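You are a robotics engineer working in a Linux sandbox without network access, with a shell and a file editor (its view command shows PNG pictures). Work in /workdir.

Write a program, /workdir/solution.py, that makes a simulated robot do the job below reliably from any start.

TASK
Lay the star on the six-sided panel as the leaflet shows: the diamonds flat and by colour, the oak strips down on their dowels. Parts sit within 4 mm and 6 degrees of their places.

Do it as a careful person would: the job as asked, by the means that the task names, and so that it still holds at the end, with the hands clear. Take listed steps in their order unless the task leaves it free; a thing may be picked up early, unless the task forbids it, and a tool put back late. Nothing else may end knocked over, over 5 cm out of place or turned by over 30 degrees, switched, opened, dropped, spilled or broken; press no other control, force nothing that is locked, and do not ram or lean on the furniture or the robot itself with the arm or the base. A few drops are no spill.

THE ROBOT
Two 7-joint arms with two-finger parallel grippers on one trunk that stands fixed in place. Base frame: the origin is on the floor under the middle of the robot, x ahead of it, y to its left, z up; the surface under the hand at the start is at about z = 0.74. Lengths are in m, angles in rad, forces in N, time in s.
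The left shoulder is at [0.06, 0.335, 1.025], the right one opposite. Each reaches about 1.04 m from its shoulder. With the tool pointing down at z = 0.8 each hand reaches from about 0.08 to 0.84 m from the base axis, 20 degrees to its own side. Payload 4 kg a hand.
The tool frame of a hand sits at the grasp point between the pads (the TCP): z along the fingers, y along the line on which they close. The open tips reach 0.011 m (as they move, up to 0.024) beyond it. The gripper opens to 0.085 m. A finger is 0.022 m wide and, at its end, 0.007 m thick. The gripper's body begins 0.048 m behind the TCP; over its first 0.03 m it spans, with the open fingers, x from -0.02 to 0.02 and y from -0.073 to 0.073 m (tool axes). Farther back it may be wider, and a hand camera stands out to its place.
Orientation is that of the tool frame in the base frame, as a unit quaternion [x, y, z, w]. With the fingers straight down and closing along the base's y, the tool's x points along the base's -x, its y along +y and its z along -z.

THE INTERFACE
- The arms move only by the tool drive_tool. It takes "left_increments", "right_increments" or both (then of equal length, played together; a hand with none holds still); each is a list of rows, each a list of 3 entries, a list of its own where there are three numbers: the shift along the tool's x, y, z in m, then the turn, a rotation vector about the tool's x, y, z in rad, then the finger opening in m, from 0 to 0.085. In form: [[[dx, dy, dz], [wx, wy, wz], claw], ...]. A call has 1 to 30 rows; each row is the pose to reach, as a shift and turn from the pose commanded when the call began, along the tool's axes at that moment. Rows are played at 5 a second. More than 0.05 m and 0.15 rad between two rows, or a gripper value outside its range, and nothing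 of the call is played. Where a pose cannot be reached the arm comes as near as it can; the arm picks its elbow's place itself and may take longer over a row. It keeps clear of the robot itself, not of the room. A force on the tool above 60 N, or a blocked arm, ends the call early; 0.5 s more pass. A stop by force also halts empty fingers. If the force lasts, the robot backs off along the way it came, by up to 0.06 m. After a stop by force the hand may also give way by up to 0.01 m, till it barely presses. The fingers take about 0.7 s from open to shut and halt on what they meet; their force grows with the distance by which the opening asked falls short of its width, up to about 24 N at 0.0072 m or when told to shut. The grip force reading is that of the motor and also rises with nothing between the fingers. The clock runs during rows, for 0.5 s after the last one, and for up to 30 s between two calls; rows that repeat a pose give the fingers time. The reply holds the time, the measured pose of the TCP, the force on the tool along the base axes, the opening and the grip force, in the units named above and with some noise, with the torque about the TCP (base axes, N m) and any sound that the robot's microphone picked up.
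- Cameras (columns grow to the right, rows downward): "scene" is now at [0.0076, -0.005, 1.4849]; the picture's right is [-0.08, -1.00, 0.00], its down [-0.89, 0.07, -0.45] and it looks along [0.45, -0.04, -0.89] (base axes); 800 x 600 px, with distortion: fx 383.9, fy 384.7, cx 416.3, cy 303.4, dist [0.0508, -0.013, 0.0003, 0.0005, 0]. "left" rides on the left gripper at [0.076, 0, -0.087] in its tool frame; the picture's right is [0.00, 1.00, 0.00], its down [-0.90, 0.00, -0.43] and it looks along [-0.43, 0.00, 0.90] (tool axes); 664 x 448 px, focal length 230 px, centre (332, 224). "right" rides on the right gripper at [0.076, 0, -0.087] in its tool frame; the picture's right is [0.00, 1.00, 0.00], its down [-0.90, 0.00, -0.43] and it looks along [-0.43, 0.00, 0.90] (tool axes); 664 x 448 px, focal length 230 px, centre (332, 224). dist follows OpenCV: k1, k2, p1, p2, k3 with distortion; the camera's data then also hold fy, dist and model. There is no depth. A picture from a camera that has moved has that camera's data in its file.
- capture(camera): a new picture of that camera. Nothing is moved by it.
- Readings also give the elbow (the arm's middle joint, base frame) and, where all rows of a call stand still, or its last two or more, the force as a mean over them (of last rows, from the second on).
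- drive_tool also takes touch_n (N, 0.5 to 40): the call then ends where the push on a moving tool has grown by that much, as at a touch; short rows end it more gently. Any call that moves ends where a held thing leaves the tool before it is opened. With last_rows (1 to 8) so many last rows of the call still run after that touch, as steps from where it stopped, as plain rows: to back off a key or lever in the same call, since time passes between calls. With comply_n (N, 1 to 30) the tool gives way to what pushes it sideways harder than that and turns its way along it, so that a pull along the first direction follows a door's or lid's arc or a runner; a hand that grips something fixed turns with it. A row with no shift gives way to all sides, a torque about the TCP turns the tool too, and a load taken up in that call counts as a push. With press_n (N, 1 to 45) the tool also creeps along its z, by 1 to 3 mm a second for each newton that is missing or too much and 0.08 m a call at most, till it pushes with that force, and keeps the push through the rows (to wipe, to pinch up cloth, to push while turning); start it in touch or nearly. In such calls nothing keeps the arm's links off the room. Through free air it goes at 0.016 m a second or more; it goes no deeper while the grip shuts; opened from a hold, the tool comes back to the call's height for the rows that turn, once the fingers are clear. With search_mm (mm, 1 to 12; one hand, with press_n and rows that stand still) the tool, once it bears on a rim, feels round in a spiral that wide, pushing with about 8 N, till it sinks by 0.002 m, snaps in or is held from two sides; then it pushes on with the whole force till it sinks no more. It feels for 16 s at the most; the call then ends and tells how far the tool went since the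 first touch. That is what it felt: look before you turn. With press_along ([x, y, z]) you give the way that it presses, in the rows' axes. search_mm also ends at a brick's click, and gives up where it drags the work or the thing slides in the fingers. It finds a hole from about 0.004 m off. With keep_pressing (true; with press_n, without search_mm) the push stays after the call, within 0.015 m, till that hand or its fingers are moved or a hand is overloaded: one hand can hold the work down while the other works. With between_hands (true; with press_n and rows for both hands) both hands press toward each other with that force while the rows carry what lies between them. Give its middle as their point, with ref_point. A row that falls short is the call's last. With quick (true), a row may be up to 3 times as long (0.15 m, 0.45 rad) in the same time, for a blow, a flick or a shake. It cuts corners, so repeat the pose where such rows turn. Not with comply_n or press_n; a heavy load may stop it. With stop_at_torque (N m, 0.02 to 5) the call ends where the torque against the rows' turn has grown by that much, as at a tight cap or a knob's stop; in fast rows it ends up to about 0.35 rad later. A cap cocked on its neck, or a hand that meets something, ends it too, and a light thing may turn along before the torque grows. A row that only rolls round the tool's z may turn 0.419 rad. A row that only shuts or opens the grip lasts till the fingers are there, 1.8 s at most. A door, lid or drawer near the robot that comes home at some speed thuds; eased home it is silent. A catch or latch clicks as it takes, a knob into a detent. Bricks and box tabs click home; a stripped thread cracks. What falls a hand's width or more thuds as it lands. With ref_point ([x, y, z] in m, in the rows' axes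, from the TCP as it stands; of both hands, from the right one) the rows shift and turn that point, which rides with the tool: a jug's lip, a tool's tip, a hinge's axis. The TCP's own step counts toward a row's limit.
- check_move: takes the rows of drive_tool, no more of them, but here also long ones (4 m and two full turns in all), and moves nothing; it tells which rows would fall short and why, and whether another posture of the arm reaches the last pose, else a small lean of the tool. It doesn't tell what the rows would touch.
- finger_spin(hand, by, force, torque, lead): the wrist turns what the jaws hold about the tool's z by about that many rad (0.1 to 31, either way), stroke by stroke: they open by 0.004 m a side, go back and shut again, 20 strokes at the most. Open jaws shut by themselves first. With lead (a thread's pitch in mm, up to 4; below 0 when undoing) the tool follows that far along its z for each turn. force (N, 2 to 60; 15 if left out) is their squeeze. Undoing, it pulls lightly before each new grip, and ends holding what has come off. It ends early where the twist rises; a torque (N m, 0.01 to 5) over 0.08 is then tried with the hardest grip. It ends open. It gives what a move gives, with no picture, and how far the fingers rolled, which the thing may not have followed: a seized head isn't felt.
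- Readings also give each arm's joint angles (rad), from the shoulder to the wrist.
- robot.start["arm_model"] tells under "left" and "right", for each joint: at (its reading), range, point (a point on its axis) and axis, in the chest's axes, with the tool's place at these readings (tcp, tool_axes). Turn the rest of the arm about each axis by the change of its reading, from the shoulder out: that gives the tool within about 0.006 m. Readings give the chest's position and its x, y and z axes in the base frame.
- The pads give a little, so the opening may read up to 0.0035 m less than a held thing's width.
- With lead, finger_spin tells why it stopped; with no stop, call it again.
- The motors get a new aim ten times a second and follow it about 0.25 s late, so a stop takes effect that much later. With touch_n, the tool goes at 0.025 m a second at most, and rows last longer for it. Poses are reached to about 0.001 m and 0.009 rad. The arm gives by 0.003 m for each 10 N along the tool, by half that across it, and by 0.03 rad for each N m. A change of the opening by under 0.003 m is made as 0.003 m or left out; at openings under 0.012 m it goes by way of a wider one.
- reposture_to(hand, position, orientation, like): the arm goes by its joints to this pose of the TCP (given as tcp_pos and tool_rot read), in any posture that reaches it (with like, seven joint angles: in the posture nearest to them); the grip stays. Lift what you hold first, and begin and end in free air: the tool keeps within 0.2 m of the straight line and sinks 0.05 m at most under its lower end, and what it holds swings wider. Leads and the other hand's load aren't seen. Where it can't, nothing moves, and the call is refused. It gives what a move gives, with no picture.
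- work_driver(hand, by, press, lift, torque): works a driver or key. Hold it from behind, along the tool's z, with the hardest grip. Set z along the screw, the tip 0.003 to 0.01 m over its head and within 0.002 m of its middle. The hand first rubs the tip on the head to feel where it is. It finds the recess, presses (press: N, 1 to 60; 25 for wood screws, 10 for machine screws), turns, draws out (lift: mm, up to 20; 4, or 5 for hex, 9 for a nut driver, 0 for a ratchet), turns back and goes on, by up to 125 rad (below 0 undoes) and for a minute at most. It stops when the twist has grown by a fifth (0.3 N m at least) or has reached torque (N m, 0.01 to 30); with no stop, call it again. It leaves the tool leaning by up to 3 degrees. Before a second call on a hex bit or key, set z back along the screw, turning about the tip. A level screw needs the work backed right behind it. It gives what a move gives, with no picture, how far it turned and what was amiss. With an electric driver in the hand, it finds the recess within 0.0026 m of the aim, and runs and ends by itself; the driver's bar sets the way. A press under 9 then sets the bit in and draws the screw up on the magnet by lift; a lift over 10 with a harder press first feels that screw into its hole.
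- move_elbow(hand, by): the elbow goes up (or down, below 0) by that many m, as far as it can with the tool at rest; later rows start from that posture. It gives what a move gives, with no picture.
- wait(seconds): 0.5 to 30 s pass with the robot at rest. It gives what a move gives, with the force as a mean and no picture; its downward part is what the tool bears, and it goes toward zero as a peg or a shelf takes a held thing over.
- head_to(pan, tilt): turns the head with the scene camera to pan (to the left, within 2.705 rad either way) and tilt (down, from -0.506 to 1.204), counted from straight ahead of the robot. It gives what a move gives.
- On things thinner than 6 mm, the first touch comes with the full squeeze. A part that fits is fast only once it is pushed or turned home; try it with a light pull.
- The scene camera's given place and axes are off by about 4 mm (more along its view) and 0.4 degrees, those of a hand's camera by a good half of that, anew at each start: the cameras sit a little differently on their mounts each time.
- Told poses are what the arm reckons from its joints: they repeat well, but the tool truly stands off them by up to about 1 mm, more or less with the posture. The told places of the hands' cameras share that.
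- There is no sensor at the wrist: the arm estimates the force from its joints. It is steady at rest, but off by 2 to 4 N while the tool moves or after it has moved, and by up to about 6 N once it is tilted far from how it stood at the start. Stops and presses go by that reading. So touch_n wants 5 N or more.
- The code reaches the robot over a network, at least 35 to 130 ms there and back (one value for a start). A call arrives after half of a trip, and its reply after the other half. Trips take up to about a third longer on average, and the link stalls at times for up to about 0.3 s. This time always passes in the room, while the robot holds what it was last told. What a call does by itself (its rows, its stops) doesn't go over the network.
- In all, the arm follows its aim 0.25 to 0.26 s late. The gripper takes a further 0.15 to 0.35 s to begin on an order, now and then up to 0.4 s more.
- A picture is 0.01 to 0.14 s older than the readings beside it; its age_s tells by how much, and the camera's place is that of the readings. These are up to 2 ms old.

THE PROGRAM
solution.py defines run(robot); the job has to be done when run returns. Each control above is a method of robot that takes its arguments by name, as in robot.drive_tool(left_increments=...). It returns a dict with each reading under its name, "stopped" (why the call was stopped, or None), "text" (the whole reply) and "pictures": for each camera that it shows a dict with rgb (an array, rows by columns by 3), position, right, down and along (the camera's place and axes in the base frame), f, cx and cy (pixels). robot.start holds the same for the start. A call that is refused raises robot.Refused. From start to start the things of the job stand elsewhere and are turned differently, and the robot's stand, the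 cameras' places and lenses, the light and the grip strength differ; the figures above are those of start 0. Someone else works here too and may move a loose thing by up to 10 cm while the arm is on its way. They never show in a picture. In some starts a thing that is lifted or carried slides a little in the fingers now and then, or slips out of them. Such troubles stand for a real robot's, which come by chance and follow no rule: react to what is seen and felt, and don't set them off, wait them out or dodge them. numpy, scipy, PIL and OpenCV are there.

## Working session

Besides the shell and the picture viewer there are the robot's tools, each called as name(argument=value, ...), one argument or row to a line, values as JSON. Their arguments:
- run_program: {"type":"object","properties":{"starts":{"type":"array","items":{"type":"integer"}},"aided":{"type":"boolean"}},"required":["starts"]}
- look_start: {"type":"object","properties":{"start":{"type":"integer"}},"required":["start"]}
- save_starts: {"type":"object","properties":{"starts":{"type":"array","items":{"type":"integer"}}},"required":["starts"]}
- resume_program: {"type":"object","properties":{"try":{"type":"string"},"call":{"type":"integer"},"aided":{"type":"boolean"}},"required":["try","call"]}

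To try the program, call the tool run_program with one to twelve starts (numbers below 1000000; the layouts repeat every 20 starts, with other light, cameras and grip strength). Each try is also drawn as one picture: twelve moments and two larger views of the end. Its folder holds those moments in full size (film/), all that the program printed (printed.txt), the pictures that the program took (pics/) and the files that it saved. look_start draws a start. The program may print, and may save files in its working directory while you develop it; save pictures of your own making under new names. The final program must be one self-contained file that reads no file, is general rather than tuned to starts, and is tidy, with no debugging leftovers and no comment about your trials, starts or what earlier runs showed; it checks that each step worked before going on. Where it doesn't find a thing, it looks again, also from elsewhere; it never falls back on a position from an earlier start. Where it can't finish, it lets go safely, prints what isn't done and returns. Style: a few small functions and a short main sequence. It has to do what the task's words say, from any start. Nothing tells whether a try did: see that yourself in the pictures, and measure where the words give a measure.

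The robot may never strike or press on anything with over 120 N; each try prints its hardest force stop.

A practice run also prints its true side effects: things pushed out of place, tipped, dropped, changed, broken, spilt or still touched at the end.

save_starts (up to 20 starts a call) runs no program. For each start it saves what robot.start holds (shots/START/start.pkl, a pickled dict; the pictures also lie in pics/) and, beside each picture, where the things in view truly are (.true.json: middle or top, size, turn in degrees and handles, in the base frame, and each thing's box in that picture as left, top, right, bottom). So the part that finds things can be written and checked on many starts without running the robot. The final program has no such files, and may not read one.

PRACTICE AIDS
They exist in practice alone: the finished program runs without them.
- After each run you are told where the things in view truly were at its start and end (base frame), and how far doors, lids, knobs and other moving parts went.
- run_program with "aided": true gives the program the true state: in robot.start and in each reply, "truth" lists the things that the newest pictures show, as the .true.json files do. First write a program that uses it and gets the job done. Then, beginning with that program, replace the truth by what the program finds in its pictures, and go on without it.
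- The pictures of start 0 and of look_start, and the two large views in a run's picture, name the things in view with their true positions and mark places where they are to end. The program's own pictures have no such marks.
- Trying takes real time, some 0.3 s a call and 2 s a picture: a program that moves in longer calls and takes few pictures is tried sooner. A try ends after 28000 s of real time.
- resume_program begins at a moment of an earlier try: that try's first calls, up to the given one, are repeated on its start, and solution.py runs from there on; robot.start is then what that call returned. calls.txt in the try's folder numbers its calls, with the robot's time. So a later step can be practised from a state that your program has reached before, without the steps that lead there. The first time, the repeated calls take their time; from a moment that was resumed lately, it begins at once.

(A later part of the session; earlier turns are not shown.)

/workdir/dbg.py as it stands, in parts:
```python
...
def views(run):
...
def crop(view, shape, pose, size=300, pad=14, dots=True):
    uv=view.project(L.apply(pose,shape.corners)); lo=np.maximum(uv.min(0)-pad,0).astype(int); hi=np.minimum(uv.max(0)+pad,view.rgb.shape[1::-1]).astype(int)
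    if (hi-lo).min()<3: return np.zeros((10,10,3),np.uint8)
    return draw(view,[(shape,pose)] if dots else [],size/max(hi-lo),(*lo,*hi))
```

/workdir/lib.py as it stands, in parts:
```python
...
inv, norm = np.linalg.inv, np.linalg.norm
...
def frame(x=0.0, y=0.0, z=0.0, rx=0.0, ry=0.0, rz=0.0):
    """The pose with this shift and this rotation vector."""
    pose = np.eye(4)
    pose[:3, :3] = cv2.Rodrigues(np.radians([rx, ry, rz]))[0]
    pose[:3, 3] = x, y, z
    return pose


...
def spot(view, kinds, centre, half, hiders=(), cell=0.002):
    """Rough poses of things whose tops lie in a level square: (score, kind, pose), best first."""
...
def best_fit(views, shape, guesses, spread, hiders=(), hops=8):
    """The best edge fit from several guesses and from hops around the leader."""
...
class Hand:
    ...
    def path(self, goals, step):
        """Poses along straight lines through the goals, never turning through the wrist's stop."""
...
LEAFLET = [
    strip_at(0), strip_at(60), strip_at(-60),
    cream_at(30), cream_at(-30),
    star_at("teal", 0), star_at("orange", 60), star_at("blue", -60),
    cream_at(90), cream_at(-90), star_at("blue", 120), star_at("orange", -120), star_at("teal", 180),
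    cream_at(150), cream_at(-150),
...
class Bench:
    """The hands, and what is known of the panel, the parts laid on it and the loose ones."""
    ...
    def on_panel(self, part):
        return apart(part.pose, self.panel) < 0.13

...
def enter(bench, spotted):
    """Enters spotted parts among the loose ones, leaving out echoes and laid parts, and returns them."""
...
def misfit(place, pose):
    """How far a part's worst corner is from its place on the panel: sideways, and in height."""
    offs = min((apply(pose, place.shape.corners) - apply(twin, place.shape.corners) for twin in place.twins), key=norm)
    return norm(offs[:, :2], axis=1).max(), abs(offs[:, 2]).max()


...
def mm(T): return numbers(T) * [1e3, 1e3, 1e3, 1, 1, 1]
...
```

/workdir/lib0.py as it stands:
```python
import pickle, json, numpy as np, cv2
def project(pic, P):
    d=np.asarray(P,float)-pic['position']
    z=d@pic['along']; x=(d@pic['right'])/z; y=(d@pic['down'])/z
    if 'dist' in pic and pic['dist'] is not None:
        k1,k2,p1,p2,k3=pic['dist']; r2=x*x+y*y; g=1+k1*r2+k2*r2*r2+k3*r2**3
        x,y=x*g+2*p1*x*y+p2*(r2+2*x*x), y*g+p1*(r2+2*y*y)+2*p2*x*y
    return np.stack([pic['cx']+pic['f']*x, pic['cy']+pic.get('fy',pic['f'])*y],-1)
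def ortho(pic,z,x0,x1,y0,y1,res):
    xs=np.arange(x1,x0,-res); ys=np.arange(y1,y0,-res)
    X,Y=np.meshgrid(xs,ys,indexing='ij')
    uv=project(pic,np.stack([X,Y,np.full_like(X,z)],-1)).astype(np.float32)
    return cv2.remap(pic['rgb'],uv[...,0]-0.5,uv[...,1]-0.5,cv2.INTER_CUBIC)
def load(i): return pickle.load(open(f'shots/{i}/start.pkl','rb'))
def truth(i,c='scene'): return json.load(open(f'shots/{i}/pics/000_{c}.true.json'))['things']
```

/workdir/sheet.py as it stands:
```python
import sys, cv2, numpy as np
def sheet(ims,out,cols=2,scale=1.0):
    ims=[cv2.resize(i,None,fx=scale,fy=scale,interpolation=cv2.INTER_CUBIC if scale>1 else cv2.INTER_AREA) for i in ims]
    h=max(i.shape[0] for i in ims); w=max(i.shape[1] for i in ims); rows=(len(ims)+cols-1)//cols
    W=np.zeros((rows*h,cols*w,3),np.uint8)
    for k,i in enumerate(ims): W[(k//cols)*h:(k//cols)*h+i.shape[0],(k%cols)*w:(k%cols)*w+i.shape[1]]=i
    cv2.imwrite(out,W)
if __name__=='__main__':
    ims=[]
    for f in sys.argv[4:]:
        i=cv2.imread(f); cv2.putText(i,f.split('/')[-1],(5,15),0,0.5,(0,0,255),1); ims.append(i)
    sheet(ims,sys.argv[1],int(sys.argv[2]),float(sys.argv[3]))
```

```bash
cd /workdir && awk '/ROUND place 7/{c++} c>=1' runs/011_start3/printed.txt | grep -vE "spot|holes" | cut -c1-170 | head -60
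```

```text
ROUND place 7 blue laid 7 loose 12 missing [] t 480.9 cpu 51 [ 0.18  0.61 -0.47  1.62  0.32  0.99  0.83]
  grasp 0.306754057905641 -30.0 0.0589
  view 69 right 486.4
  grasp 0.331754057905641 -25.0 0.0574
  view 70 right 489.0
  measure blue [ 541.18 -217.8   758.16    0.62    1.      2.76] roll 0
   shows blue [(91, 0.95), (91, 0.91)] 120 1.0
  grasp 0.3205481502931685 -27.0 0.0577
  gripped 0.0408 [-0.16 -0.48  0.27 -0.08  0.14 -0.06]
  view 71 right 499.2
  hold [-0.77 -0.1   1.26 -0.    0.06 -0.2 ] z 23.7 [38.6   5.88  5.88 37.3  34.17 34.22 27.9 ] 0.0408   shows blue [(70, 0.9)] 60 1.0
  panel [536.57  69.77 761.55   0.06   0.04  -1.75] 242 0.65
  entry [-0.35  0.2  10.4  -0.15 -0.17 -0.17]
  down [ 0.15 -0.28  6.4   0.11 -0.22 -0.17] depth 6.1 True
  view 72 right 510.8
  view 73 right 512.7
  panel [536.82  69.75 761.66   0.06  -0.01  -1.49] 692 0.73
  placed 0 oak [ 0.06  1.18  0.94  5.57 -0.37 -0.24] [2.21 2.11]   shows oak [(62, 0.83), (71, 0.92)] 124 0.81
  placed 1 oak [-0.02  0.34  2.14  1.55 -0.92 -0.39] [0.96 3.27]   shows oak [(55, 0.8), (86, 0.89)] 124 0.99
  placed 2 oak [-0.9   0.63 -0.09  2.69 -0.57  0.5 ] [1.74 0.96]   shows oak [(84, 0.89), (92, 0.91)] 118 0.79
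  placed 3 cream [ 0.59 -0.81  1.37 -0.78 -1.34  0.73] [1.65 2.32]   shows cream [(60, 0.86), (92, 0.78)] 120 1.0
  placed 4 cream [ 0.8   0.1   0.82  0.57 -0.32 -0.07] [0.89 1.06]   shows cream [(69, 0.93), (68, 0.91)] 120 1.0
  placed 5 teal [ 0.43  1.01  2.5  -3.82 -3.14  0.37] [1.88 4.75]   shows teal [(60, 0.92), (69, 0.89)] 120 1.0
  placed 6 orange [ 1.44 -0.07  0.39  0.9  -0.59 -0.13] [1.57 0.81]   shows orange [(60, 0.9), (114, 0.81)] 120 1.0
  placed 7 blue [-0.91  0.84  1.83 -0.6  -1.99 -0.44] [1.7  3.25]   shows blue [(91, 0.63), (91, 0.89)] 120 1.0
ROUND place 5 teal laid 7 loose 12 missing [] t 512.7 cpu 56 [ 0.71  0.72 -0.01  1.32  0.01  1.1   0.81]
  grasp 10.538454812769167 -30.0 -0.007
  view 74 right 518.9
  grasp 10.540470786640228 -30.0 -0.007
  view 75 right 522.0
  measure teal [578.26  69.43 772.26  -1.78  -2.78  -1.36] roll 0
   shows teal [(72, 0.88), (71, 0.85)] 120 1.0
  grasp 6.568689252359278 -31.0 -0.0027
  drag [16.45  0.  ] -3.710357895131852e-17
  view 76 right 534.7
  view 77 right 536.6
  panel [537.15  70.12 761.75  -0.04  -0.06  -1.4 ] 685 0.75
  placed 0 oak [ 0.55  0.84  0.63  3.15  0.07 -0.15] [1.52 1.16]   shows oak [(62, 0.9), (68, 0.94)] 124 0.82
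  placed 1 oak [0.26 0.51 0.6  1.61 0.06 0.27] [1.02 0.88]   shows oak [(57, 0.91), (86, 0.93)] 124 0.99
  placed 2 oak [-0.13  0.95 -0.39  1.5   0.3   0.68] [1.86 0.84]   shows oak [(75, 0.94), (75, 0.91)] 118 0.8
  placed 3 cream [ 0.1  -1.18  0.45 -0.28 -0.91  0.8 ] [1.8 1.1]   shows cream [(60, 0.95), (84, 0.8)] 120 1.0
  placed 4 cream [ 0.11 -0.45  0.42  0.65 -0.32 -0.42] [0.84 0.69]   shows cream [(72, 0.95), (72, 0.91)] 120 1.0
  placed 5 teal [ 1.24  0.57  2.4  -5.45 -4.33  0.44] [2.07 5.52]   shows teal [(60, 0.87), (71, 0.86)] 120 1.0
  placed 6 orange [ 0.94 -0.3   0.31  0.33 -1.37 -0.18] [1.23 1.29]   shows orange [(60, 0.8), (112, 0.75)] 120 1.0
  placed 7 blue [-0.59  0.44  1.   -3.93 -3.68 -0.25] [1.64 3.66]   shows blue [(76, 0.73), (87, 0.65)] 120 1.0
ROUND place 5 teal laid 7 loose 12 missing [] t 536.6 cpu 61 [ 0.68  0.72 -0.07  1.32  0.05  1.11  0.79]
  grasp 10.687908083133012 -30.0 -0.0071
  view 78 right 542.9
  grasp 10.688629167173158 -30.0 -0.0071
  view 79 right 546.1
  measure teal [579.44  69.84 773.08  -1.42  -0.31  -1.33] roll 0
   shows teal [(75, 0.9), (72, 0.86)] 120 1.0
  drag [-1.58 -1.42] -0.07563856230025036
  view 80 right 557.5
  view 81 right 559.4
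  panel [537.4   70.25 761.78   0.02  -0.06  -1.43] 681 0.76
  placed 0 oak [ 0.37  0.48  1.23  2.64  0.09 -0.06] [0.97 1.7 ]   shows oak [(73, 0.87), (68, 0.93)] 124 0.82
  placed 1 oak [0.16 0.35 1.12 1.9  0.42 0.48] [1.1 1.8]   shows oak [(57, 0.85), (85, 0.91)] 124 0.99
  placed 2 oak [-0.14  0.41  0.59  2.08  0.93  1.16] [1.92 1.79]   shows oak [(80, 0.94), (92, 0.9)] 119 0.74
  placed 3 cream [ 0.22 -0.94  1.11 -0.68 -1.12  0.79] [1.65 1.9 ]   shows cream [(60, 0.94), (92, 0.8)] 120 1.0
```

```bash
cd /workdir && grep -n -B3 "blue.* 0.0$" runs/011_start3/printed.txt | cut -c1-150 | head -8; grep -n "view" runs/011_start3/printed.txt | tail -3; python3 - <<'E'
from dbg import *
import pickle
V=views('011_start3')
B=pickle.load(open('runs/011_start3/bench.pkl','rb'))
ims=[]
for b in (B[9],B[-1]):
    for i in (b['view']-2,b['view']-1):
        ims.append(crop(V[i],L.PANEL,b['panel'],800,dots=False))
sheet(ims,'pics/a.png',2)
E
```

```text
486-  placed 4 cream [ 0.34  0.24  1.24  1.09 -0.25 -0.06] [0.58 1.68]   shows cream [(71, 0.91), (72, 0.9)] 120 1.0
487-  placed 5 teal [ 1.92  0.01  0.84 -7.79 -3.09 -0.71] [3.02 4.11]   shows teal [(60, 0.81), (72, 0.81)] 120 1.0
488-  placed 6 orange [ 0.89 -0.12  0.93  0.02 -0.28 -1.  ] [1.35 1.13]   shows orange [(60, 0.73), (91, 0.76)] 120 1.0
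489:  placed 7 blue [ 0.28  1.75 -1.22  1.46 -4.26 -0.26] [2.39 4.27]   shows blue [(72, 0.57), (74, 0.46)] 120 0.0
--
507-  placed 4 cream [ 0.26 -0.31 -0.43  0.39  0.   -0.28] [0.62 0.59]   shows cream [(71, 0.92), (68, 0.96)] 120 1.0
508-  placed 5 teal [ 0.45  0.77  2.01 -5.55 -4.18  0.28] [1.9  5.03]   shows teal [(60, 0.89), (68, 0.84)] 120 1.0
509-  placed 6 orange [ 0.98  0.1   0.35 -0.85 -1.92 -0.18] [1.32 1.72]   shows orange [(87, 0.85), (106, 0.76)] 120 1.0
579:  view 118 right 782.2
582:  view 119 right 784.8
587:  view 120 right 794.5
```

View /workdir/pics/a.png

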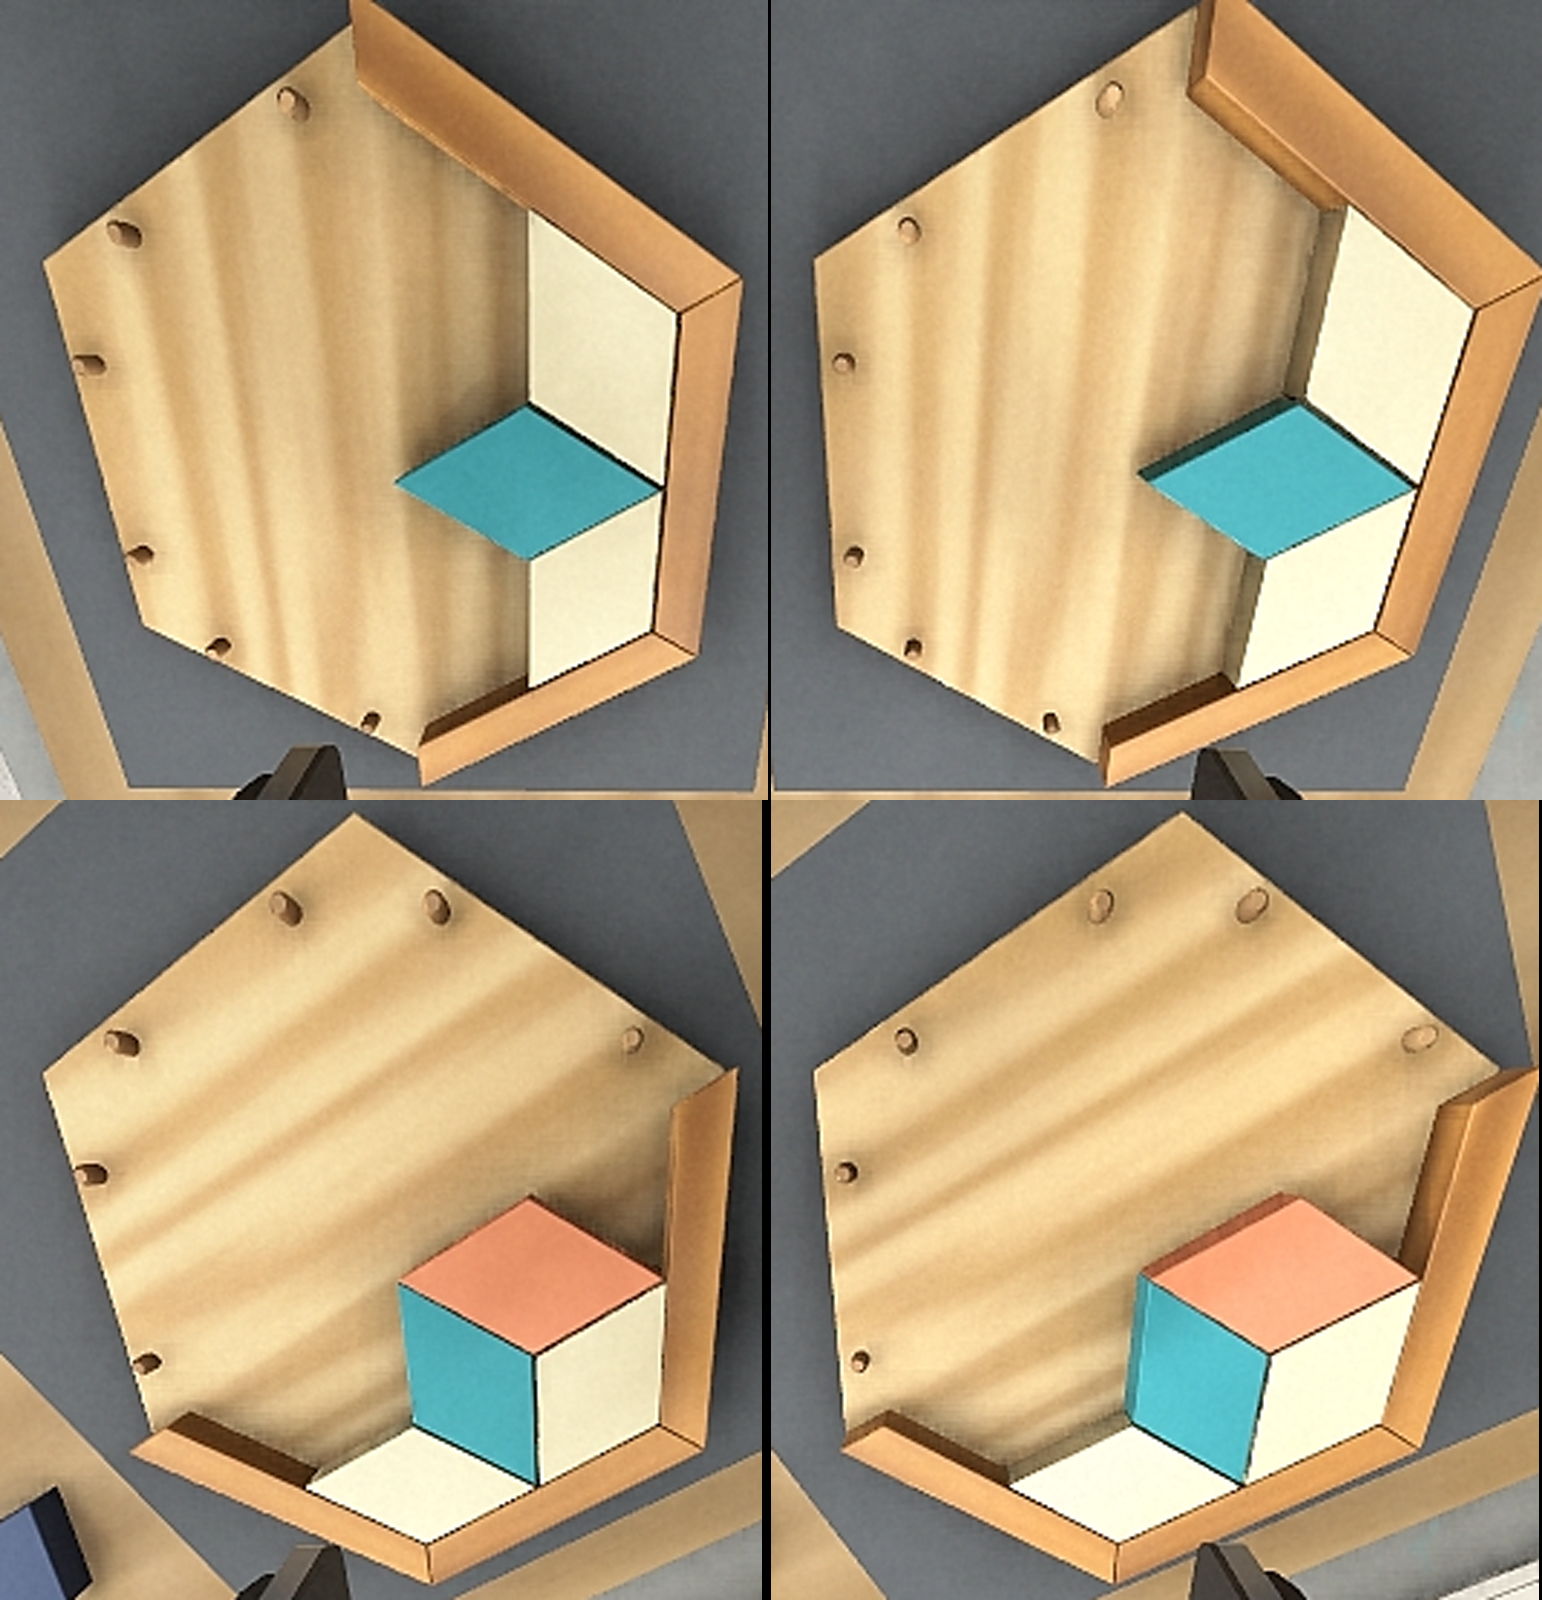

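```bash
cd /workdir && cat > t5.py <<'E'
from dbg import *
import pickle, sys, io, contextlib, time
np.set_printoptions(precision=1, suppress=True, linewidth=190)
res={}
rng=np.random.default_rng(0)
for run in ('011_start3','011_start6'):
    V=views(run); B=pickle.load(open(f'runs/{run}/bench.pkl','rb'))
    for b in B[3::2]:
        vs=V[b['view']-2:b['view']]
        P=b['panel']
        for i in b['laid']:
            place=L.LEAFLET[i]
            hid=[(L.PANEL,P,-0.0005)]+[(L.LEAFLET[j].shape,P@L.LEAFLET[j].pose,-0.0005) for j in b['laid'] if j!=i]
            for name,spread,off in ('flat',[.002,.002,.0005,.2,.2,2],0),('mid',[.002,.002,.002,1.5,1.5,2],0),('flat8',[.003,.003,.0005,.2,.2,2],0.008):
                a=rng.uniform(0,6.3)
                g=P@place.pose@L.frame(off*np.cos(a),off*np.sin(a))
                pose=L.best_fit(vs,place.shape,[g],np.array(spread),hid,2)
                rel=L.inv(P)@pose
                res.setdefault((name,place.kind=='oak'),[]).append(np.array(L.misfit(place,rel))*1e3)
for k,v in res.items():
    v=np.array(v); print(k,len(v),'side',np.percentile(v[:,0],[50,90,97,100]),'up',np.percentile(v[:,1],[50,90,97,100]))
E
time python3 t5.py; python3 - <<'E'
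import sys; sys.path.insert(0,'/workdir')
import os; os.chdir('/workdir')
import lib0
print({tuple(lib0.load(i)['chest position']) for i in range(20)})
E
```

```text
('flat', True) 60 side [0.9 1.9 2.3 2.4] up [0.4 0.8 1.  1. ]
('mid', True) 60 side [1.5 2.4 2.7 2.9] up [1.1 2.4 3.1 4. ]
('flat8', True) 60 side [ 1.2  5.1  8.1 10.7] up [0.4 1.  1.2 1.4]
('flat', False) 72 side [1.2 1.9 2.1 2.4] up [0.4 1.  1.3 1.8]
('mid', False) 72 side [1.4 2.  2.4 2.7] up [1.3 3.3 3.9 4.3]
('flat8', False) 72 side [ 1.2  4.9 10.7 11.3] up [0.4 1.  1.3 1.8]
{(-0.0, 0.0, 1.0247), (-0.0, -0.0001, 1.025), (0.0001, -0.0001, 1.0248), (0.0, 0.0, 1.0248), (-0.0002, 0.0001, 1.0248), (-0.0001, 0.0001, 1.0249), (0.0001, 0.0, 1.0247), (0.0002, -0.0001, 1.0246), (-0.0, 0.0001, 1.0249), (0.0001, 0.0001, 1.0247), (-0.0001, 0.0, 1.0248), (-0.0, 0.0001, 1.025), (0.0, -0.0001, 1.0247), (0.0, 0.0002, 1.0248), (-0.0, -0.0001, 1.0248), (-0.0001, 0.0, 1.025)}
real	0m18.961s
user	0m17.286s
sys	0m1.383s
```

```bash
cd /workdir && cat > t6.py <<'E'
from dbg import *
import pickle, sys, io, contextlib, time
np.set_printoptions(precision=1, suppress=True, linewidth=190)
class R: start={}
for run in ('011_start3','011_start6','011_start5','011_start12'):
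    V=views(run); B=pickle.load(open(f'runs/{run}/bench.pkl','rb'))
    for k,b in list(enumerate(B))[:14]:
        v=V[b['view']-2]
        bench=L.Bench(R); bench.home=b['home']; bench.panel=b['panel']
        bench.laid={L.LEAFLET[i]:L.LEAFLET[i].pose for i in b['tried']}
        sp=[it for rise in (0.014,0.023,0.032) for it in L.spot(v,L.KIT,bench.panel[:3,3]+[0,0,rise],0.17)]
        with contextlib.redirect_stdout(io.StringIO()): fresh=L.enter(bench,sp)
        sc={id(p):s for s,_,p in sp}
        print(run,k,len(b['tried']),[(f.kind,round(float(sc[id(f.pose)]),2),L.mm(L.inv(bench.panel)@f.pose)[[0,1,2,5]].round().tolist()) for f in fresh if bench.on_panel(f)])
E
time python3 t6.py | grep -v '\[\]$'
```

```text
011_start5 12 2 [('oak', 0.51, [78.0, 7.0, 24.0, 84.0])]
real	2m39.006s
user	2m36.778s
sys	0m1.211s
```

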